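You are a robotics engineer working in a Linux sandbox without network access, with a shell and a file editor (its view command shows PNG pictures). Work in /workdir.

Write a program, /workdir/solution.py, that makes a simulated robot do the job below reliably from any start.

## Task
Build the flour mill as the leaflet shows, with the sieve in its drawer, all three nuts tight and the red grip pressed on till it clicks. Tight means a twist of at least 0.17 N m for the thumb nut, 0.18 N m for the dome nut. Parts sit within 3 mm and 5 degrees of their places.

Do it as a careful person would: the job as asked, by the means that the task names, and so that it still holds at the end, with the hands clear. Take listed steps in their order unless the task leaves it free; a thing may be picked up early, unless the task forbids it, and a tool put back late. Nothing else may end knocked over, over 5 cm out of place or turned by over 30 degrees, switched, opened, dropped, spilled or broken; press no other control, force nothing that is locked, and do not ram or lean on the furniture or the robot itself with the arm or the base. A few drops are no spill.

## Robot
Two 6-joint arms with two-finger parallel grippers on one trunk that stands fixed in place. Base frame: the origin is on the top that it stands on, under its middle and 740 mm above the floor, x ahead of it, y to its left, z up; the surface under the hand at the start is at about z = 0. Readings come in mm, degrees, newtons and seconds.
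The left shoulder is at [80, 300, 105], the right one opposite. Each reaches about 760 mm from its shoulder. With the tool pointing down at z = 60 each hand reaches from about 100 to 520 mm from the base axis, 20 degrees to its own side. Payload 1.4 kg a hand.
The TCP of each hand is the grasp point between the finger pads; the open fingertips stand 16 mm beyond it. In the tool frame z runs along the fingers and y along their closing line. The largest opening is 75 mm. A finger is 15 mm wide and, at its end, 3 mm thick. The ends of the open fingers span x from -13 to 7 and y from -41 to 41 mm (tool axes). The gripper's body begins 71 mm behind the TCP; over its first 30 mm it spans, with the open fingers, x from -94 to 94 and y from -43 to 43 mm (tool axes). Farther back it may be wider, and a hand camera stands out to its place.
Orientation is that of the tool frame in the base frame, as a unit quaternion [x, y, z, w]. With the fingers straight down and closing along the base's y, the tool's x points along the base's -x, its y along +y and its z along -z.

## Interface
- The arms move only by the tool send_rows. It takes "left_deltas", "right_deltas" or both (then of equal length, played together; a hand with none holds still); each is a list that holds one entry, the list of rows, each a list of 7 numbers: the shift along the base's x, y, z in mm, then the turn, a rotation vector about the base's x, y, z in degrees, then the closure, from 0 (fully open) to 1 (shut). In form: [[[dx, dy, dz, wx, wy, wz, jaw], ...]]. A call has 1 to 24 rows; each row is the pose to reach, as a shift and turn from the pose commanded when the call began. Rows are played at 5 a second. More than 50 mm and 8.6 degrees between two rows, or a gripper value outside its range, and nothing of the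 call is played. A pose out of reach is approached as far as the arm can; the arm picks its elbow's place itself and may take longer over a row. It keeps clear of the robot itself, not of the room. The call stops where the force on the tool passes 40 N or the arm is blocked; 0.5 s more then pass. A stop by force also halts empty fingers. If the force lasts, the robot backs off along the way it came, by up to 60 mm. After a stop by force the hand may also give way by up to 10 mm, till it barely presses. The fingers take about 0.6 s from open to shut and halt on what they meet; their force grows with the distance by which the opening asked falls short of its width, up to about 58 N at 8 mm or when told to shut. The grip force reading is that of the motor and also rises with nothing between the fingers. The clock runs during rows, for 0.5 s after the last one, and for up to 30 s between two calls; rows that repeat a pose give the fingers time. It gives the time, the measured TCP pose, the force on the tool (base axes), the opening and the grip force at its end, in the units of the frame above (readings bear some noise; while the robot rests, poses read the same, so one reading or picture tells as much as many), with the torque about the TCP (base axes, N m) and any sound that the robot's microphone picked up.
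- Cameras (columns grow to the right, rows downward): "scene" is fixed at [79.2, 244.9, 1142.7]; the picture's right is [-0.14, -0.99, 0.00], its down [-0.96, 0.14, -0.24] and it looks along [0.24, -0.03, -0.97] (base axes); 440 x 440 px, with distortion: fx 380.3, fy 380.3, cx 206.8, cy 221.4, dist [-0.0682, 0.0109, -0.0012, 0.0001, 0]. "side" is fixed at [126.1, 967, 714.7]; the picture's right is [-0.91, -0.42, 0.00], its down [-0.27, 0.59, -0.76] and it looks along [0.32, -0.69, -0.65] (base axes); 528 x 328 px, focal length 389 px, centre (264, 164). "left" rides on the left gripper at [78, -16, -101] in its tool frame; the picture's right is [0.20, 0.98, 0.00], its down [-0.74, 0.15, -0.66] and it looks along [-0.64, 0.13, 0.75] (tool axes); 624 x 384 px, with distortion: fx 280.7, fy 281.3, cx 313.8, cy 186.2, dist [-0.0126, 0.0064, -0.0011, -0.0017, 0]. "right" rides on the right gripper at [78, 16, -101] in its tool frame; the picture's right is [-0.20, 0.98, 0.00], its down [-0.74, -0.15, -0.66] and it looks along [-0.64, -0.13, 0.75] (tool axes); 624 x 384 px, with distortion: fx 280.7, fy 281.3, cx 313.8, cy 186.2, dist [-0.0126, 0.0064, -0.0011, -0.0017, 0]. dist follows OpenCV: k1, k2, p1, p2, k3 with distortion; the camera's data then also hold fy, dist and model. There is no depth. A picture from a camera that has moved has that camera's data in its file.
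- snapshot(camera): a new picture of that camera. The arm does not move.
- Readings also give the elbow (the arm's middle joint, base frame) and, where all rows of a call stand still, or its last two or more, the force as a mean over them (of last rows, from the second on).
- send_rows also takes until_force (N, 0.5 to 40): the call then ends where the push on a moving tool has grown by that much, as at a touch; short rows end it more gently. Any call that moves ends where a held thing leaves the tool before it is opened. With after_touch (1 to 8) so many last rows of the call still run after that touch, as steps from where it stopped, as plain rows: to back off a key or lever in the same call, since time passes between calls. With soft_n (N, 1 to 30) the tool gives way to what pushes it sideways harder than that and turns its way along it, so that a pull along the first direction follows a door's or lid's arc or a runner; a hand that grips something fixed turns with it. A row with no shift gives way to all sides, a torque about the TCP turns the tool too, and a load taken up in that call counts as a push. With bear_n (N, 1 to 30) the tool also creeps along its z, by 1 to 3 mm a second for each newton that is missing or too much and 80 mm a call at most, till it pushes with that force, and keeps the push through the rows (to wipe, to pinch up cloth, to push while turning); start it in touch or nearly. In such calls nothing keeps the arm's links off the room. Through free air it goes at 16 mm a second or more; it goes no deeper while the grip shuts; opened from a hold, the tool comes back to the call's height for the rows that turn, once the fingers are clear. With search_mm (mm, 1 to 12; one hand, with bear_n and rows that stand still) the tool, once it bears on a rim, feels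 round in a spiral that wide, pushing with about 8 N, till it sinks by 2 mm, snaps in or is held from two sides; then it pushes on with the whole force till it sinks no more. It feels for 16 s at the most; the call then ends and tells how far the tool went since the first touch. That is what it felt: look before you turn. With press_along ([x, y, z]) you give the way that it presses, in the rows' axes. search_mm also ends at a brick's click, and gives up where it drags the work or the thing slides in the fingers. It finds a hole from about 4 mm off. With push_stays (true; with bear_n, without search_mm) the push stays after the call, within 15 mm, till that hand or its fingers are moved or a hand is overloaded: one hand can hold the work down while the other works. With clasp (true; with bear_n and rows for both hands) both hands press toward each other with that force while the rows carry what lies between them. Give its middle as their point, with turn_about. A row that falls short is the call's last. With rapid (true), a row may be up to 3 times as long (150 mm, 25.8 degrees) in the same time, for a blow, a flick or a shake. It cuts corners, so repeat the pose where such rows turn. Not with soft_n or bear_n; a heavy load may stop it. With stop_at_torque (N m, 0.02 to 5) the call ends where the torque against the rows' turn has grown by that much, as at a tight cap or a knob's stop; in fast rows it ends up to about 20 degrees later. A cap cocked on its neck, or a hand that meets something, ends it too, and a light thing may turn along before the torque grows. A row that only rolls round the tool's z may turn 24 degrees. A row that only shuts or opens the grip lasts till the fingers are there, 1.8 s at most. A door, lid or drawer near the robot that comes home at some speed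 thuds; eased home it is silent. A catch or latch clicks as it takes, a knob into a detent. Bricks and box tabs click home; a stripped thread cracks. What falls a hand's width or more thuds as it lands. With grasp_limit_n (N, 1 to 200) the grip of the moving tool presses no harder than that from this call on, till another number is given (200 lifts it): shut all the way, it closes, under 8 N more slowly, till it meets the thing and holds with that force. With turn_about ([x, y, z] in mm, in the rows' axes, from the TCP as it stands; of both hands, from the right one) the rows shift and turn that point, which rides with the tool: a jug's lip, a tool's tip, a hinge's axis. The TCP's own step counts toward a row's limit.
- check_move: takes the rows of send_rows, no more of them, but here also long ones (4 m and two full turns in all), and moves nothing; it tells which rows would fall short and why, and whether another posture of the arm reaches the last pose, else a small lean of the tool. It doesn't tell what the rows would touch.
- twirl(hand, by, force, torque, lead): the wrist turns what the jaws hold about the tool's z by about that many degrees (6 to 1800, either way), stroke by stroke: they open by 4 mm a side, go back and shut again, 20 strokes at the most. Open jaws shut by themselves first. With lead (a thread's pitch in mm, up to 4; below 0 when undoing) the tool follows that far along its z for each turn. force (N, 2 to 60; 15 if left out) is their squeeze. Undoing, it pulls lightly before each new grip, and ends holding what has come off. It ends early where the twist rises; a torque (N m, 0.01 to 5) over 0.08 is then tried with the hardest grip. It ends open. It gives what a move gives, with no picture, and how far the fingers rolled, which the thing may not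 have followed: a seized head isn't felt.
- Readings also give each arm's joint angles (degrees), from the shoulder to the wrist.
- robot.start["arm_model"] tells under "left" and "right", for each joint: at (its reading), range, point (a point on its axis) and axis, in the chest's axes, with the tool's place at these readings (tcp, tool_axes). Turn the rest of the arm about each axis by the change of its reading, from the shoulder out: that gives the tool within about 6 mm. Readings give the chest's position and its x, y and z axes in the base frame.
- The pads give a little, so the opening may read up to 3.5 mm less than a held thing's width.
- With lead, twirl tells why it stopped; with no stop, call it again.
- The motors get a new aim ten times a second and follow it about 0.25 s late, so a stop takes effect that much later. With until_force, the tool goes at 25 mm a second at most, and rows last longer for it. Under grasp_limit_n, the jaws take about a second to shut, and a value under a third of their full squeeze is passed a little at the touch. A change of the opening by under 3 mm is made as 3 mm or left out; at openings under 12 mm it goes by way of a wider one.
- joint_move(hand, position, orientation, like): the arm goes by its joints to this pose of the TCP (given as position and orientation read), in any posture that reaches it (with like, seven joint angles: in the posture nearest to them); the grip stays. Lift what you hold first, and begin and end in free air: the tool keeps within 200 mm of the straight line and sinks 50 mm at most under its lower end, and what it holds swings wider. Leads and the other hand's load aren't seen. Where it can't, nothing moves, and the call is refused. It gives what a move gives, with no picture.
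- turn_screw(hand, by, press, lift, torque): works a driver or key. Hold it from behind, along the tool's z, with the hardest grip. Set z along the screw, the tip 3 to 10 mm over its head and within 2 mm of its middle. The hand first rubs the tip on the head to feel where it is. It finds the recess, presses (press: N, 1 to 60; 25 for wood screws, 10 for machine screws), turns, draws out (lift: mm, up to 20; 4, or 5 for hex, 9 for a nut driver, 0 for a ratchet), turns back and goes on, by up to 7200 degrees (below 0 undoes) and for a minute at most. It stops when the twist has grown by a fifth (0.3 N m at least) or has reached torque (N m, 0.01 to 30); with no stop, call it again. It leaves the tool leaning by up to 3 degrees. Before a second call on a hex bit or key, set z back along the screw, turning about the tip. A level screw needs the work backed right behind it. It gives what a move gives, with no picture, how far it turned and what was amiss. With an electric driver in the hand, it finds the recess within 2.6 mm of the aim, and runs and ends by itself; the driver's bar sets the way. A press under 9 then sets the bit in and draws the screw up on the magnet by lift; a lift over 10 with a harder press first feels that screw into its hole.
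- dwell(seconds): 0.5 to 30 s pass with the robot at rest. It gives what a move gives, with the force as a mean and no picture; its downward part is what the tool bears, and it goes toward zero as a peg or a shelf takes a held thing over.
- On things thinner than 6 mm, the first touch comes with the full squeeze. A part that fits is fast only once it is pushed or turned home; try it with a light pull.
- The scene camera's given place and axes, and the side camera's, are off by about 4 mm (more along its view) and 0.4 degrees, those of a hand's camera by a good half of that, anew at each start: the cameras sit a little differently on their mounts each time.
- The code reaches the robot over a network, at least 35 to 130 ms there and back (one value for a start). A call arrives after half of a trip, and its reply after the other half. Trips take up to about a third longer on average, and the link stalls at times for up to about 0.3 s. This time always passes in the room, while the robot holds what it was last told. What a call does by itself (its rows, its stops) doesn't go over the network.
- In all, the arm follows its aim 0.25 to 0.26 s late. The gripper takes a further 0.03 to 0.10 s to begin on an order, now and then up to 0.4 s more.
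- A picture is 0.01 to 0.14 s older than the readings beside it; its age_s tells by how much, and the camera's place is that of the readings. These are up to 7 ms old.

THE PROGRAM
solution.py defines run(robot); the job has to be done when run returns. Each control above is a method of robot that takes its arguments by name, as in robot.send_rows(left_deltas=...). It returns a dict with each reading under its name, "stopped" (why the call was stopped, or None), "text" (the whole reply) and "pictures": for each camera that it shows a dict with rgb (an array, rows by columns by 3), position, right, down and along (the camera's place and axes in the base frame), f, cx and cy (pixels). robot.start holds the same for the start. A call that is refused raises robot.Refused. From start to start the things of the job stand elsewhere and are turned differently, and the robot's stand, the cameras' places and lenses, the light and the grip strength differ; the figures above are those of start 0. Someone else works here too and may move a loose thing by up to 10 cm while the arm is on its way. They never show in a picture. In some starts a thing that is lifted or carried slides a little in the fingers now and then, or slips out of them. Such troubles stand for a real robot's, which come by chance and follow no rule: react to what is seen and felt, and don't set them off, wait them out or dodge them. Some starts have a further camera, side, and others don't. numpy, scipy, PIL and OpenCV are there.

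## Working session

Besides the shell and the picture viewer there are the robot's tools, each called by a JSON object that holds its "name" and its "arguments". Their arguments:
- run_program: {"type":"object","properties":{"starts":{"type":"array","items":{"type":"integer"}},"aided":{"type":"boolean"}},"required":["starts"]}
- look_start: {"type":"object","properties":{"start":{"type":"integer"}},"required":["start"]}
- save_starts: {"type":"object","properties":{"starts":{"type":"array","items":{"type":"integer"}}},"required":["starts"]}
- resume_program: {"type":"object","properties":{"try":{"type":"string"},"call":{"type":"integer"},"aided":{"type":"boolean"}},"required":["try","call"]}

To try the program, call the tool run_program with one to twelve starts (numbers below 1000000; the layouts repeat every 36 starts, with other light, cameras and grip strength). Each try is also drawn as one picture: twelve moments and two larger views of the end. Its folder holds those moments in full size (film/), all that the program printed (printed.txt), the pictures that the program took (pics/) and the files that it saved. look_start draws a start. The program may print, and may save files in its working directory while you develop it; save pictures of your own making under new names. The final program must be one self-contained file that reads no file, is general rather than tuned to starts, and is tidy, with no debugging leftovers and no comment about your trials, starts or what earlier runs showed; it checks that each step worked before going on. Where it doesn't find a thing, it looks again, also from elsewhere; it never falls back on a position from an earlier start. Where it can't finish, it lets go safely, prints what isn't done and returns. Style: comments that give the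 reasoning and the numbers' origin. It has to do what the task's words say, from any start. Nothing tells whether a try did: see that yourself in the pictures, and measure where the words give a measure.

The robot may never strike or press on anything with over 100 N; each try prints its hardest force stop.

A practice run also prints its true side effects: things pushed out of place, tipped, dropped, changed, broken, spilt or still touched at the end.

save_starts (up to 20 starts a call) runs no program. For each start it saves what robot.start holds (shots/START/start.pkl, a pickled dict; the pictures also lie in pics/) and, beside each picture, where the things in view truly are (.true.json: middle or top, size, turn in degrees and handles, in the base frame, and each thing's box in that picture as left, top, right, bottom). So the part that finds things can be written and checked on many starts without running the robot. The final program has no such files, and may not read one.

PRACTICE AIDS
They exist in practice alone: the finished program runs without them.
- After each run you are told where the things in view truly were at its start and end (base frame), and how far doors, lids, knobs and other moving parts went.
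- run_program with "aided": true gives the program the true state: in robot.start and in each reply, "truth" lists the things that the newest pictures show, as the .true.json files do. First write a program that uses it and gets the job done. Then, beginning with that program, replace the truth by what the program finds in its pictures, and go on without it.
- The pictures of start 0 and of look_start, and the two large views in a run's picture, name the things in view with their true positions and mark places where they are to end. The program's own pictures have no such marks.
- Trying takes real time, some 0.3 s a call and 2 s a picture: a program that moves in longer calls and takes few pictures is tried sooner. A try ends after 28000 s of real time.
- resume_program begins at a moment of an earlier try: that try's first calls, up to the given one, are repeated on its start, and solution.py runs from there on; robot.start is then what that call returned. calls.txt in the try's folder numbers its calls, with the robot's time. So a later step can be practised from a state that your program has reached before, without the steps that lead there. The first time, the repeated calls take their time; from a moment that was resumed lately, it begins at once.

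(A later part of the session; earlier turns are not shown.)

```bash
cd /workdir; wc -l src/*.py; ls runs | tail -8
```

```text
    15 src/p00_head.py
   256 src/p10_geom.py
   117 src/p20_models.py
   176 src/p30_frames.py
   266 src/p40_vision.py
   201 src/p50_arm.py
   149 src/p55_clear.py
   149 src/p60_world.py
   276 src/p62_find.py
    88 src/p64_survey.py
   204 src/p70_handle.py
   131 src/p75_fetch.py
   209 src/p80_fit.py
   111 src/p82_drawer.py
   124 src/p85_screw.py
   114 src/p87_crank.py
   146 src/p90_site.py
    70 src/p95_run.py
  2802 total
042_start44
042_start45
042_start46
042_start47
043_start0
043_start37
043_start38
043_start42
```

```bash
cd /workdir; cat src/p00_head.py src/p10_geom.py src/p20_models.py
```

```text
"""Builds the flour mill of the leaflet."""

import collections
import contextlib
import functools
import itertools
import math

import cv2
import numpy as np
from scipy.linalg import block_diag
from scipy.ndimage import binary_fill_holes
from scipy.spatial import ConvexHull
from scipy.spatial.distance import cdist
from scipy.spatial.transform import Rotation
# ----------------------------------------------------------------------------
# Frames. A pose is a 4 x 4 matrix; lengths are in mm, angles in degrees.
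# ----------------------------------------------------------------------------

UP = np.array([0.0, 0.0, 1.0])
norm = np.linalg.norm


def unit(v):
    return v / np.maximum(norm(v, axis=-1, keepdims=True), 1e-12)


def wrap(angle, period=360.0):
    return (angle + period / 2) % period - period / 2


def bearing(v):
    return math.degrees(math.atan2(v[1], v[0]))


def heading(angle):
    return np.array([math.cos(math.radians(angle)), math.sin(math.radians(angle)), 0.0])


def rx(angle):
    c, s = math.cos(math.radians(angle)), math.sin(math.radians(angle))
    return np.array([[1, 0, 0], [0, c, -s], [0, s, c]])


def ry(angle):
    c, s = math.cos(math.radians(angle)), math.sin(math.radians(angle))
    return np.array([[c, 0, s], [0, 1, 0], [-s, 0, c]])


def rz(angle):
    c, s = math.cos(math.radians(angle)), math.sin(math.radians(angle))
    return np.array([[c, -s, 0], [s, c, 0], [0, 0, 1]])


def turn_matrix(vector):
    return cv2.Rodrigues(np.radians(np.asarray(vector, float)))[0]


def turn_vector(matrix):
    return Rotation.from_matrix(matrix).as_rotvec(degrees=True)


def pose(place=(0, 0, 0), axes=None):
    T = np.eye(4)
    T[:3, 3] = place
    if axes is not None:
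        T[:3, :3] = axes
    return T


def upright(x, y, z=0.0, yaw=0.0):
    return pose((x, y, z), rz(yaw))


def inverse(T):
    return pose(-T[:3, :3].T @ T[:3, 3], T[:3, :3].T)


def carry(T, points):
    return np.asarray(points, float) @ T[:3, :3].T + T[:3, 3]


def shifted(T, shift):
    return pose(T[:3, 3] + shift, T[:3, :3])


def turned(T, vector, about):
    """The pose turned about a point, both given in the outer frame."""
    Q = turn_matrix(vector)
    return pose(about + Q @ (T[:3, 3] - about), Q @ T[:3, :3])


def nudged(T, six):
    """The pose shifted and turned along its own axes."""
    return T @ pose(six[:3], turn_matrix(six[3:6]))


def difference(T, T0):
    """The inverse of nudged: the six numbers that take T0 to T."""
    D = inverse(T0) @ T
    return np.r_[D[:3, 3], turn_vector(D[:3, :3])]


def adjoint(T):
    """Takes a small nudge of the pose T to the same motion as seen at the outer frame's origin."""
    A = np.kron(np.eye(2), T[:3, :3])
    A[:3, 3:] = np.cross(T[:3, 3], T[:3, :3].T).T * math.radians(1)
    return A


def yaw_of(T):
    return bearing(T[:3, 0])


def lean_of(T):
    return math.degrees(math.acos(min(1.0, T[2, 2])))


# ----------------------------------------------------------------------------
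# Solids. Each can list points on its edges and say where rays meet it.
# ----------------------------------------------------------------------------


class Hull:
    """A convex solid round the given corners."""

    def __init__(self, corners, colour, drawn=True):
        self.corners = np.array(corners, float)
        self.colour, self.drawn = colour, drawn
        planes = ConvexHull(self.corners).equations
        self.planes = planes[np.unique(planes.round(4), axis=0, return_index=True)[1]]
        on = np.abs(self.corners @ self.planes[:, :3].T + self.planes[:, 3]) < 0.01
        pairs = itertools.combinations(range(len(self.corners)), 2)
        self.lines = [(i, j) for i, j in pairs if (on[i] & on[j]).sum() > 1]
        self.middle = (self.corners.min(0) + self.corners.max(0)) / 2
        self.reach = norm(self.corners - self.middle, axis=1).max()

    def edges(self, eye, gap):
        points, tangents = [], []
        for i, j in self.lines:
            line = self.corners[j] - self.corners[i]
            n = max(1, round(norm(line) / gap))
            points.append(self.corners[i] + np.outer((np.arange(n) + 0.5) / n, line))
            tangents.append(np.tile(unit(line), (n, 1)))
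        return np.vstack(points), np.vstack(tangents)

    def hit(self, eye, rays):
        slope = rays @ self.planes[:, :3].T
        slope[np.abs(slope) < 1e-9] = 1e-9
        t = -(self.planes[:, :3] @ eye + self.planes[:, 3]) / slope
        enter = np.where(slope < 0, t, -np.inf).max(1)
        leave = np.where(slope > 0, t, np.inf).min(1)
        return np.where((enter < leave) & (enter > 0), enter, np.inf)

    def distance(self, points):
        """Signed distance; beyond a corner it errs to the safe side."""
        return (points @ self.planes[:, :3].T + self.planes[:, 3]).max(1)


def box(x0, x1, y0, y1, z0, z1, colour, drawn=True):
    return Hull(list(itertools.product((x0, x1), (y0, y1), (z0, z1))), colour, drawn)


class Round:
    """A turned solid: a line of (radius, height) points spun about an upright axis."""

    def __init__(self, profile, colour, at=(0, 0), rims=None, drawn=True):
        self.profile = np.array(profile, float)
        self.colour, self.drawn = colour, drawn
        self.at = np.array([*at, 0.0])
        self.rims = [i for i, (r, _) in enumerate(profile) if r > 0] if rims is None else rims
        r, z = self.profile.T
        self.middle = self.at + UP * (z.min() + z.max()) / 2
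        self.reach = math.hypot(r.max(), np.ptp(z) / 2)

    def edges(self, eye, gap):
        eye = eye - self.at
        points, tangents = [], []
        for r, z in self.profile[self.rims]:
            n = max(12, round(2 * math.pi * r / gap))
            a = np.arange(n) * 2 * math.pi / n
            points.append(np.c_[r * np.cos(a), r * np.sin(a), np.full(n, z)])
            tangents.append(np.c_[-np.sin(a), np.cos(a), np.zeros(n)])
        before = None
        for i, ((r0, z0), (r1, z1)) in enumerate(zip(self.profile, self.profile[1:])):
            if z1 <= z0:  # only rising pieces are outer walls with an outline
                before = None
                continue
            cosine = (r0 + (r1 - r0) * (eye[2] - z0) / (z1 - z0)) / max(math.hypot(*eye[:2]), 1e-6)
            angle = math.degrees(math.acos(min(1.0, max(-1.0, cosine))))
            for side in (-1, 1):
                if abs(cosine) < 1 and z1 - z0 >= 1:
                    n = max(2 if r0 == r1 else 1, round((z1 - z0) / gap))
                    out = heading(bearing(eye) + side * angle)
                    line = out * (r1 - r0) + UP * (z1 - z0)
                    points.append(out * r0 + UP * z0 + np.outer((np.arange(n) + 0.5) / n, line))
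                    tangents.append(np.tile(unit(line), (n, 1)))
                # Where the wall bends inward, the outline runs on along the bend.
                n = 0 if before is None or i in self.rims else round(math.radians(angle - before) * r0 / gap)
                for k in range(n):
                    out = heading(bearing(eye) + side * (before + (angle - before) * (k + 0.5) / n))
                    points.append([out * r0 + UP * z0])
                    tangents.append([(-out[1], out[0], 0)])
            before = angle
        if not points:
            return np.zeros((0, 3)), np.zeros((0, 3))
        return np.vstack(points) + self.at, np.vstack(tangents)

    def hit(self, eye, rays):
        e = eye - self.at
        first = np.full(len(rays), np.inf)
        dx, dy, dz = rays.T
        with np.errstate(all="ignore"):
            for (r0, z0), (r1, z1) in zip(self.profile, self.profile[1:]):
                if z0 == z1:
                    t = (z0 - e[2]) / dz
                    r = np.hypot(e[0] + t * dx, e[1] + t * dy)
                    first = np.where((t > 0) & (t < first) & ((r - r0) * (r - r1) <= 0), t, first)
                    continue
                k = (r1 - r0) / (z1 - z0)
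                r = r0 + k * (e[2] - z0)
                a = dx * dx + dy * dy - (k * dz) ** 2
                b = e[0] * dx + e[1] * dy - r * k * dz
                root = np.sqrt(b * b - a * (e[0] ** 2 + e[1] ** 2 - r * r))
                for t in ((-b - root) / a, (-b + root) / a):
                    z = e[2] + t * dz
                    first = np.where((t > 0) & (t < first) & ((z - z0) * (z - z1) <= 0), t, first)
        return first

    def distance(self, points):
        r, z = np.hypot(*(points - self.at)[:, :2].T), points[:, 2]
        a, b = self.profile, np.roll(self.profile, -1, axis=0)
        p = np.c_[r, z][:, None]
        t = np.clip(((p - a) * (b - a)).sum(2) / np.maximum(((b - a) ** 2).sum(1), 1e-9), 0, 1)
        gap = norm(p - a - t[..., None] * (b - a), axis=2).min(1)
        with np.errstate(all="ignore"):
            cross = a[:, 0] + (z[:, None] - a[:, 1]) * (b[:, 0] - a[:, 0]) / (b[:, 1] - a[:, 1])
        spans = (a[:, 1] > z[:, None]) != (b[:, 1] > z[:, None])
        return np.where((spans & (cross > r[:, None])).sum(1) % 2, -gap, gap)


class Wire:
    """Edges to look for that belong to no solid of their own."""

    drawn, reach, middle = True, 0.0, np.zeros(3)

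    def __init__(self, corners, lines):
        self.corners, self.lines = np.array(corners, float), lines

    edges = Hull.edges


def tube(outer, inner, z0, z1, colour, at=(0, 0), drawn=True):
    profile = [(inner, z0), (outer, z0), (outer, z1), (inner, z1), (inner, z0)]
    return Round(profile, colour, at, [1, 2, 3, 4] if inner else [1, 2], drawn)


def cast(bodies, eye, rays):
    """For rays from the eye: how far the first solid is, its body's number and its colour."""
    depth = np.full(len(rays), np.inf)
    owner = np.full(len(rays), -1)
    colour = np.full(len(rays), "", object)
    listed = [(number, solid, T) for number, (solids, T) in enumerate(bodies) for solid in solids if solid.reach]
    to = np.array([T[:3, :3] @ solid.middle + T[:3, 3] for _, solid, T in listed]).reshape(-1, 3) - eye
    passes = np.square(to @ rays.T) > (np.square(to).sum(1) - [solid.reach ** 2 for _, solid, _ in listed])[:, None]
    for k in np.flatnonzero(passes.any(1)):
        (number, solid, T), near = listed[k], np.flatnonzero(passes[k])
        t = solid.hit((eye - T[:3, 3]) @ T[:3, :3], rays[near] @ T[:3, :3])
        near, t = near[t < depth[near]], t[t < depth[near]]
        depth[near], owner[near], colour[near] = t, number, solid.colour
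    return depth, owner, colour
# ----------------------------------------------------------------------------
# The kit and the hand. All sizes were measured by fitting these solids to
# close pictures of the parts. A part's origin is the middle of its foot.
# ----------------------------------------------------------------------------

ROD_X, ROD_TOP = 56.0, 170.0  # the case's two rods stand on its x axis; the drawer opens to -y
FLOOR, DECK, BEARING_TOP = 10.5, 74.0, 81.8  # heights of the case's floor, top plate and bearing
SHAFT_LENGTH, COLLAR = 135.0, 18.0  # the shaft's collar begins this far above its foot
CRANK_PIN_X, CRANK_PIN_TOP = 85.0, 24.0  # from the crank's hub
RACK_FLOOR, RACKED = 5.0, (("shaft", 56.0), ("pillar", -56.0), ("pillar", 0.0))  # along the rack's y
LEAFLET = [(x, y, z) for x, z in ((0, 0), (148.5, 257)) for y in (-210, 210)]  # A3, leaning back by 30 degrees


def pin(radius, z0, z1, x=0.0):
    return Round([(0, z0), (radius, z0), (radius, z1 - 1), (radius - 1, z1), (0, z1)], "steel", (x, 0), [3])


def circle(radius, z, x=0.0):
    return Round([(radius, z), (radius + 0.01, z)], "", (x, 0), [0])


def tray(x, y, wall, z0, z1, colour):
    return [box(-x, wall - x, -y, y, z0, z1, colour, False), box(x - wall, x, -y, y, z0, z1, colour, False),
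            box(-x, x, -y, wall - y, z0, z1, colour, False), box(-x, x, y - wall, y, z0, z1, colour, False)]


def rectangle(x0, x1, y0, y1, z, trim=0.0):
    """The four sides of a level rectangle, each shortened at both ends."""
    corners = [(x0 + trim, y0, z), (x1 - trim, y0, z), (x0 + trim, y1, z), (x1 - trim, y1, z),
               (x0, y0 + trim, z), (x0, y1 - trim, z), (x1, y0 + trim, z), (x1, y1 - trim, z)]
    return Wire(corners, [(0, 1), (2, 3), (4, 5), (6, 7)])


SHAPES = {
    "leaflet": [Hull(LEAFLET + [(150, -210, 0), (150, 210, 0)], "paper", False),
                Wire(LEAFLET, [(0, 1), (2, 3), (0, 2), (1, 3)])],
    "case": [
        box(-75, 75, -75, 75, 0, FLOOR, "black"), box(-68, 68, -68, 68, 62, DECK, "brown"),
        box(-62, -51.5, -62, 62, FLOOR, 62, "brown"), box(51.5, 62, -62, 62, FLOOR, 62, "brown"),
        box(-52, 52, 52, 62, FLOOR, 62, "brown", False), tube(34.7, 30.2, DECK, 81.3, "green"),
        Round([(10, DECK), (10, BEARING_TOP), (5.2, BEARING_TOP), (5.2, DECK)], "brass", rims=[1, 2]),
        pin(3, DECK, ROD_TOP, ROD_X), pin(3, DECK, ROD_TOP, -ROD_X)],
    # The drawer's origin is the point that ends over the middle of the case.
    "drawer": [
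        box(-60, 60, -72, -62, 0, 47.7, "brown"), box(-50, -44.7, -62, 50, 0, 46, "wood", False),
        box(44.7, 50, -62, 50, 0, 46, "wood", False), box(-50, 50, 45, 50, 0, 46, "wood", False),
        box(-50, 50, -62, 50, 0, 4, "wood", False), box(-8, 8, -90, -83, 16, 32, "brass", False),
        Wire([(-50, -62, 46), (-50, 50, 46), (50, 50, 46), (50, -62, 46), (-50, -62, 0), (-50, 50, 0),
              (50, 50, 0), (50, -62, 0), (-44.7, -62, 46), (-44.7, 45, 46), (44.7, 45, 46), (44.7, -62, 46)],
             [(0, 1), (1, 2), (2, 3), (4, 5), (5, 6), (6, 7), (1, 5), (2, 6), (8, 9), (9, 10), (10, 11)])],
    "sieve": [
        *tray(43.5, 52.5, 2, 0, 18.5, "steel"), box(-42, 42, -51, 51, 0, 2, "mesh", False),
        rectangle(-42.6, 42.6, -51.8, 51.8, 18.7, 4), rectangle(-43.5, 43.5, -52.5, 52.5, 0, 4),
        rectangle(-41.3, 41.3, -50.3, 50.3, 2.2, 4)],
    "rack": [box(-26, 26, -82, 82, 0, 21, "wood")],
    "shaft": [Round([(0, 0), (5, 0), (5, COLLAR), (9, COLLAR), (9, 22), (5.9, 22), (5.9, 103), (4, 103),
                     (4, 134), (3, SHAFT_LENGTH), (0, SHAFT_LENGTH)], "steel", rims=[4, 6, 9])],
    "cone": [Round([(6, 0), (17.9, 0), (17.9, 10.5), (10.9, 26), (6, 26), (6, 0)], "cream", rims=[1, 3, 4])],
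    "ring": [Round([(20.3, 0), (29.8, 0), (29.8, 28), (23.9, 28), (20.3, 0)], "grey", rims=[0, 1, 2, 3])],
    "hopper": [Round([(30.3, 0), (33, 0), (33, 11.5), (43.8, 34), (43.8, 46), (40.5, 46), (40.5, 35), (23, 9),
                      (23, 6), (30.3, 6), (30.3, 0)], "green", rims=[1, 4, 5])],
    "pillar": [tube(8.7, 3.2, 0, 72, "black")],
    "bridge": [box(-68, 68, -15, 15, 0, 10, "green"), circle(8.5, 10.01), circle(3.4, 10.01, ROD_X),
               circle(3.4, 10.01, -ROD_X)],
    "thumb nut": [tube(12.1, 3.2, 0, 12, "brass")],
    "bush": [Round([(5.9, 0), (8.3, 0), (8.3, 9), (14, 9), (14, 18), (5.9, 18), (5.9, 0)], "white",
                   rims=[1, 3, 4, 5])],
    "spacer": [tube(12.9, 4.1, 0, 9, "copper")],
    "crank": [tube(12, 4.0, 0, 10, "black"), box(10, 96, -7.2, 7.2, 0, 10, "black"),
              pin(4, 10, CRANK_PIN_TOP, CRANK_PIN_X)],
    "dome nut": [Round([(0, 0), (12.8, 0), (12.8, 14.5), (11.6, 15), (9, 19.3), (5, 22), (0, 23)], "mirror",
                       rims=[1, 2])],
    "grip": [Round([(0, 0), (11.3, 0), (10.6, 9), (15.8, 24.5), (15.8, 30), (10, 37), (0, 37)], "red",
                   rims=[1, 5])],
}
SHAPES["full rack"] = SHAPES["rack"] + [Round(s.profile + (0, RACK_FLOOR), s.colour, (0, y), s.rims)
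                                        for kind, y in RACKED for s in SHAPES[kind]]
ROUND = {kind for kind, solids in SHAPES.items() if len(solids) == 1 and isinstance(solids[0], Round)}

FINGER_TIP, FINGER_FRONT = 15.0, 6.3  # z of the tip and x of the edge that faces the camera (tool frame)
FULL_OPENING = 75.0


def finger_corners(side, opening):
    """A finger is a thin blade near its tip and a wedge from there up to its rail."""
    blade = [(6.3, 0, 15), (-7, 0, 14), (6.3, 2.8, 15), (-7, 2.8, 14), (6.3, 0, -12), (-28, 0, -12),
             (6.3, 7.5, -12), (-28, 7.5, -12)]
    wedge = blade[4:] + [(6.3, 0, -62), (6.3, 25, -52), (6.3, 25, -62), (-60, 0, -50), (-94, 0, -62),
                         (-94, 14, -62)]
    return [(np.array(c) + (0, opening / 2, 0)) * (1, side, 1) for c in (blade, wedge)]


@functools.lru_cache(maxsize=None)
def hand_solids(opening):
    """The hand as its own camera sees it. The fingers' sharp edges tell how that camera is mounted."""
    outline = np.array([(6.2, -0.3, 14.7), (6.3, 1.9, -30), (-6.8, -0.15, 13.2), (-43.5, 1.3, -30),
                        (6.2, 2.75, 14.7), (6.3, 7.45, -11.9), (6.3, 20.85, -44)]) + (0, opening / 2, 0)
    solids = [box(-94, 10, -45, 45, -100, -62, "hand", False)]
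    for side in (-1, 1):
        solids += [Hull(c, "hand", False) for c in finger_corners(side, opening)]
        solids.append(Wire(outline * (1, side, 1), [(0, 1), (2, 3), (0, 2), (0, 4), (4, 5), (5, 6)]))
    return solids


def skin(solids, gap):
    """Points on the solids' edges and rims, about `gap` apart, for clearance checks."""
    points = []
    for solid in solids:
        if isinstance(solid, Hull):
            points += [solid.corners, solid.edges(None, gap)[0]]
        elif isinstance(solid, Round):
            for (r0, z0), (r1, z1) in zip(solid.profile, solid.profile[1:]):
                for t in np.arange(0, 1, gap / max(gap, abs(z1 - z0))):
                    r = r0 + t * (r1 - r0)
                    a = np.linspace(0, 2 * math.pi, int(2 * math.pi * r / gap) + 4, endpoint=False)
                    points.append(solid.at + np.c_[r * np.cos(a), r * np.sin(a), 0 * a + z0 + t * (z1 - z0)])
    return np.vstack(points)
```

```bash
cd /workdir; cat src/p30_frames.py src/p50_arm.py
```

```text
# ----------------------------------------------------------------------------
# What is where. The arms' readings are off by degrees, so the arms' errors,
# the cameras' mounts and the things' poses are all estimated together, as a
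# tree of frames with one covariance (an extended Kalman filter).
# ----------------------------------------------------------------------------


class Belief:
    def __init__(self):
        self.cov = np.zeros((0, 0))
        self.frames = []

    def add(self, frame, spread):
        n = len(self.cov)
        self.cov = block_diag(self.cov, np.diag(np.square(spread, dtype=float)))
        self.frames.append(frame)
        return slice(n, len(self.cov))

    def link(self, frame, other):
        """How all the errors move `frame` against `other`, in the frame's own axes."""
        return adjoint(inverse(frame.pose)) @ (frame.motion() - other.motion())

    def learn(self, link, weight, pull):
        """Take in a measurement of link @ errors, given as its information matrix and vector."""
        shared = self.cov @ link.T
        gain = shared @ np.linalg.inv(np.eye(len(link)) + weight @ link @ shared)
        self.cov -= gain @ weight @ shared.T
        self.cov = (self.cov + self.cov.T) / 2
        step = gain @ pull
        for frame in self.frames:
            frame.correct(step[frame.rows])


class Frame:
    """A pose that is fixed to its parent frame (None: the table) and known only roughly."""

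    def __init__(self, belief, parent, local, spread):
        self.belief, self.parent, self.local = belief, parent, local
        self.rows = belief.add(self, spread)

    @property
    def pose(self):
        return self.parent.pose @ self.local if self.parent else self.local

    @property
    def place(self):
        return self.pose[:3, 3]

    def rides_on(self, frame):
        return self.parent is not None and (self.parent is frame or self.parent.rides_on(frame))

    def motion(self):
        """How all the errors move this frame (6 rows, as from `adjoint`)."""
        motion = self.parent.motion() if self.parent else np.zeros((6, len(self.belief.cov)))
        motion[:, self.rows] = self.own_motion()
        return motion

    def own_motion(self):
        return adjoint(self.pose)

    def correct(self, step):
        if step.any():
            self.local = nudged(self.local, step)

    def loosen(self, spread):
        self.belief.cov[self.rows, self.rows] += np.diag(np.square(spread, dtype=float))

    def put(self, parent, local, spread):
        """Forget what was known and start again from this pose."""
        self.parent, self.local = parent, local
        self.belief.cov[self.rows, :] = self.belief.cov[:, self.rows] = 0
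        self.loosen(spread)

    def hand_to(self, parent):
        """From now on ride with another frame; what is known about the pose is kept."""
        T, cov = self.pose, self.belief.cov
        link = adjoint(inverse(T)) @ (self.motion() - (parent.motion() if parent else 0))
        shared = link @ cov
        cov[self.rows, :], cov[:, self.rows] = shared, shared.T
        cov[self.rows, self.rows] = shared @ link.T
        self.parent, self.local = parent, inverse(parent.pose) @ T if parent else T


class Thing(Frame):
    def __init__(self, belief, kind):
        super().__init__(belief, None, np.eye(4), np.zeros(6))
        self.kind, self.solids = kind, SHAPES.get(kind, [])
        self.known, self.missed = False, []  # the places where it was looked for in vain

    def misses(self, T):
        return sum(norm(T[:3, 3] - place) < 12 for place in self.missed)


# The arm's geometry, reduced from robot.start["arm_model"]: a yaw joint, three pitch joints, a wrist
# yaw and a roll. Joint angles here are zero with the upper arm upright.
ARM_BASE = {"left": np.array([60.0, 300.0, 105.0]), "right": np.array([60.0, -300.0, 105.0])}
SHOULDER, UPPER_ARM = np.array([20.0, 0.0, 0.0]), 264.0
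FOREARM, WRIST, TCP = np.array([245.0, 0.0, 60.0]), 74.0, np.array([44.0, 0.0, 166.3])
JOINT_LOW = np.array([-148.0, -88, 2, -88, -88, -118])
JOINT_HIGH = np.array([148.0, 118, 175, 88, 88, 118])
FINGERS_DOWN = np.diag([-1.0, 1.0, -1.0])


def linkage(q):
    """The tool's pose, a point on each joint's axis and those axes, all from the arm's base."""
    turret = rz(q[0])
    shoulder = turret @ SHOULDER
    elbow = shoulder + turret @ ry(q[1])[:, 2] * UPPER_ARM
    pitch = elbow + turret @ ry(q[1] + q[2] - 90) @ FOREARM
    link = turret @ ry(q[1] + q[2] + q[3] - 180)
    wrist = pitch - link[:, 2] * WRIST
    rolled = link @ rx(q[4])
    axes = rolled @ rz(q[5]) @ FINGERS_DOWN
    points = np.array([np.zeros(3), shoulder, elbow, pitch, wrist, wrist])
    across = turret[:, 1]
    return pose(wrist + axes @ TCP, axes), points, np.array([UP, across, across, across, link[:, 0], rolled[:, 2]])


def solve_joints(T):
    """The joint angles for a tool pose given from the arm's base, or None if it is too far."""
    wrist = T[:3, 3] - T[:3, :3] @ TCP
    turret = rz(bearing(wrist))
    M = turret.T @ T[:3, :3] @ FINGERS_DOWN
    slope = math.degrees(math.atan2(M[0, 2], M[2, 2]))
    x, _, z = turret.T @ wrist + ry(slope)[:, 2] * WRIST - SHOULDER
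    fore = math.hypot(FOREARM[0], FOREARM[2])
    cosine = (x * x + z * z - UPPER_ARM ** 2 - fore ** 2) / (2 * UPPER_ARM * fore)
    if abs(cosine) > 1:
        return None
    bend = math.acos(cosine)
    q1 = math.degrees(math.atan2(x, z) - math.atan2(fore * math.sin(bend), UPPER_ARM + fore * cosine))
    q2 = math.degrees(bend + math.atan2(FOREARM[2], FOREARM[0]))
    return np.array([bearing(wrist), q1, q2, wrap(slope + 180 - q1 - q2),
                     -math.degrees(math.asin(min(1.0, max(-1.0, M[1, 2])))), bearing(M[1, 1::-1])])


def joint_room(q):
    return -99.0 if q is None else min((q - JOINT_LOW).min(), (JOINT_HIGH - q).min())


def gravity_torques(q):
    """N m on each joint from rough link masses; the joints sag in proportion."""
    T, points, axes = linkage(q)
    middles = np.vstack([(points[1:4] + points[2:5]) / 2, points[4], carry(T, (-39, 0, -96))])
    weights = np.array([1.47, 0.98, 0.47, 0.4, 0.75]) * 9.81e-3
    levers = middles[None] - points[:, None]
    beyond = np.arange(5)[None] + 1 >= np.arange(6)[:, None]
    moments = ((levers[..., 0] * axes[:, None, 1] - levers[..., 1] * axes[:, None, 0]) * weights * beyond)
    return moments.sum(1)


class Joints(Frame):
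    """The tool as the joints carry it: each joint truly stands off its reading by an offset and a sag."""

    def __init__(self, belief, base):
        # Offsets of some 1.5 degrees, and sags in degrees per N m, as pictures of the kit from many
        # postures give them.
        self.errors = np.r_[np.zeros(6), 0, 0.05, 0.05, 0.4, 0.7, 0]
        self.read, self.torques = np.zeros(6), np.zeros(6)
        super().__init__(belief, base, np.eye(4), [1.8] * 6 + [0, 0.04, 0.05, 0.3, 0.4, 0])

    def truly(self, read):
        return read + self.errors[:6] + self.errors[6:] * gravity_torques(read)

    def set(self, read):
        self.read, self.torques = read, gravity_torques(read)
        self.local, self.points, self.axes = linkage(self.truly(read))

    def own_motion(self):
        turns = adjoint(self.parent.pose) @ np.c_[np.cross(self.points, self.axes) * math.radians(1), self.axes].T
        return np.c_[turns, turns * self.torques]

    def correct(self, step):
        if step.any():
            self.errors = self.errors + step
            self.set(self.read)
# ----------------------------------------------------------------------------
# Moving an arm. Poses here are true poses as far as the belief knows them;
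# they are turned into the robot's own terms only when rows are sent.
# ----------------------------------------------------------------------------


class Trouble(Exception):
    """A step did not work; it may be tried again."""


class Lost(Trouble):
    """A thing is not where it was believed to be."""

    def __init__(self, thing, how="is not where it was"):
        super().__init__(f"the {thing.kind} {how}")
        self.thing = thing


STIFFNESS = np.radians([80, 80, 80, 10, 10, 10])  # N m a degree, from pressing on the table
SLACK = np.array([0.6, 0.6, 0.6, 0.17, 0.17, 0.17])  # what the arm's error model leaves unexplained


def lookout(azimuth, roll):
    """Joint readings with the hand 225 mm up and drawn in, from where its camera overlooks the table."""
    return np.array([azimuth, -8, 88, 85, 0, roll], float)


PARKED = {"left": lookout(70, -100), "right": lookout(-60, 100)}


def read_pose(reply, side):
    return pose(reply[side + "_position"], Rotation.from_quat(reply[side + "_orientation"]).as_matrix())


class Arm:
    def __init__(self, world, side):
        self.world, self.side, belief = world, side, world.belief
        start = world.robot.start
        self.origin = pose(ARM_BASE[side])
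        self.aim = self.read = read_pose(start, side)  # commanded and measured pose, in the robot's terms
        self.base = Frame(belief, None, self.origin, [5, 5, 5, 1, 1, 0.3])
        self.joints = Joints(belief, self.base)
        self.joints.set(solve_joints(inverse(self.origin) @ self.read))
        self.tool = Frame(belief, self.joints, np.eye(4), SLACK)
        self.mount = inverse(self.read) @ Picture(start["pictures"][side]).reported
        self.eye = Frame(belief, self.tool, self.mount, [1.4, 1.4, 3.2, 0.2, 0.2, 0.2])
        self.opening = self.width = float(start[side + "_gripper_width"])  # asked and measured
        self.force, self.torque = np.zeros(3), np.zeros(3)
        self.held, self.clasp = None, 0.0  # the thing in the fingers and their width on it

    @property
    def pose(self):
        return self.tool.pose

    def note(self, read):
        """Take in a new reading. The farther the arm went, the less the old slack tells of the new."""
        q = solve_joints(inverse(self.origin) @ read)
        if q is None:
            return
        way = norm(q - self.joints.read)
        self.read = read
        self.joints.set(q)
        if way > 0.1:
            keep, cov, rows = math.exp(-way / 20), self.world.belief.cov, self.tool.rows
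            cov[rows, :] *= keep
            cov[:, rows] *= keep
            self.tool.local = nudged(np.eye(4), keep * difference(self.tool.local, np.eye(4)))
            self.tool.loosen(SLACK * math.sqrt(1 - keep * keep))
            self.joints.loosen([0.004 * math.sqrt(way)] * 6 + [0] * 6)

    def joints_for(self, T):
        """The joint readings at which the tool truly stands at T; None where it can't."""
        q = solve_joints(inverse(self.base.pose) @ T @ inverse(self.tool.local))
        return None if q is None else 2 * q - self.joints.truly(q - self.joints.errors[:6]) - self.joints.errors[:6]

    def load(self):
        return [(body_of(t.kind), inverse(self.pose) @ t.pose) for t in self.world.things if t.rides_on(self.tool)]

    def keeps_level(self):
        return len(self.load()) > 1

    def radial(self, place):
        return bearing(place - self.origin[:3, 3])

    def command(self, q):
        return self.origin @ linkage(q)[0]

    def rows(self, aims, openings):
        return [[*(T[:3, 3] - self.aim[:3, 3]).tolist(), *turn_vector(T[:3, :3] @ self.aim[:3, :3].T).tolist(),
                 float(np.clip(1 - opening / FULL_OPENING, 0, 1))] for T, opening in zip(aims, openings)]

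    def send(self, aims, openings=None, **options):
        """Play rows; returns why they stopped early, if they did."""
        openings = openings or [self.opening] * len(aims)
        for i in range(0, len(aims), 24):
            part = slice(i, i + 24)
            reply = self.world.call("send_rows", **{self.side + "_deltas": [self.rows(aims[part], openings[part])]},
                                    **options)
            stopped = reply["stopped"] or next((key for key in reply if "out of reach" in key), None)
            self.aim, self.opening = aims[part][-1], openings[part][-1]
            if stopped:
                self.aim = self.read  # a stop sets the robot's command to where the tool is
            if self.held and self.opening == 0 and self.width < self.clasp - max(1.0, self.clasp / 3):
                thing, self.held = self.held, None
                thing.hand_to(None)
                thing.known = False
                raise Lost(thing, "has slipped out of the fingers")
            if stopped:
                return stopped
        return None

    def grip(self, opening, **options):
        self.send([self.aim], [opening], **options)
        return self.width

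    def release(self, play):
        """Open by so much a side. An aim that lies below what the load rests on is first taken back,
        or the hand would sink by as much."""
        self.held = None
        self.glide(lifted(self.aim, max(0.0, self.read[2, 3] - self.aim[2, 3] - 1)), 5)
        self.grip(opened(self.width, play))

    def follow(self, corners, step=30.0, turn=6.0):
        """Go through these joint readings, straight between them in joint space."""
        q, aims = solve_joints(inverse(self.origin) @ self.aim), []
        for goal in corners:
            probe = [self.command(q + (goal - q) * t) for t in np.linspace(0, 1, 9)]
            moves = np.array([difference(b, a) for a, b in zip(probe, probe[1:])])
            n = int(8.3 * max(norm(moves[:, :3], axis=1).max() / step, norm(moves[:, 3:], axis=1).max() / turn)) + 1
            aims += [self.command(q + (goal - q) * k / n) for k in range(1, n + 1)]
            q = goal
        # Half a step at each end, so that the soft arm neither jerks nor swings on.
        if len(aims) > 1:
            aims = [between(self.aim, aims[0], 0.4), *aims[:-1], between(aims[-2], aims[-1], 0.7), aims[-1]]
        return self.send(aims + aims[-1:])

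    def go(self, goal):
        """To these joint readings, round whatever is in the way."""
        if joint_room(goal) < 0.3:
            raise Trouble("out of reach")
        pace = (30, 6) if self.held else (45, 8)
        stopped = self.follow(Space(self).route(goal, self.world.random), *pace)
        if stopped:
            raise Trouble(f"the {self.side} arm was stopped on its way: {stopped}")

    def travel(self, T):
        self.go(self.joints_for(T))

    def park(self):
        if norm(self.joints.read - PARKED[self.side]) > 8:
            self.go(PARKED[self.side])

    def aim_for(self, T):
        q = self.joints_for(T)
        if joint_room(q) < 0.3:
            raise Trouble("out of reach")
        return self.command(q)

    def line_to(self, aim, step, start=None):
        start = self.aim if start is None else start
        move = difference(aim, start)
        n = int(max(norm(move[:3]) / step, norm(move[3:]) / 4.0)) + 1
        return [between(start, aim, k / n) for k in range(1, n + 1)]

    def move(self, T, step=15.0, **options):
        """Straight to the true pose T."""
        return self.glide(self.aim_for(T), step, **options)

    def withdraw(self, height):
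        """Up from where the fingers are; at the end of the arm's reach also back along them."""
        back = -unit(self.pose[:3, 2] * (1, 1, 0))
        for share, slope in itertools.product((1.0, 0.6, 0.3), (0.0, 0.4, 1.0)):
            T = shifted(self.pose, (UP + back * slope) * height * share)
            if joint_room(self.joints_for(T)) > 0.5:
                return self.move(T)
        return None

    def push(self, T, step=15.0, **options):
        """Move the command by as much as the tool is short of T, keeping the lag that friction gives."""
        want = self.aim_for(T)
        aim = pose(self.aim[:3, 3] + want[:3, 3] - self.read[:3, 3],
                   want[:3, :3] @ self.read[:3, :3].T @ self.aim[:3, :3])
        return self.glide(aim, step, **options)

    def pressing(self, aim, point, force):
        """The aim moved so far on that a point of the tool, if it is stopped, bears with just this force.
        Aiming along the force instead would push sideways too, as the wrist gives more than the arm."""
        q = solve_joints(inverse(self.origin) @ aim)
        if q is None:
            raise Trouble("out of reach")
        tool, points, axes = linkage(q)
        torques = np.cross(axes, carry(tool, point) - points) @ force / 1000
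        return self.command(np.clip(q + torques / STIFFNESS, JOINT_LOW, JOINT_HIGH))

    def glide(self, aim, step, **options):
        aims = self.line_to(aim, step)
        return self.send(aims + aims[-1:], **options)


def between(T0, T1, t):
    return nudged(T0, difference(T1, T0) * t)
```

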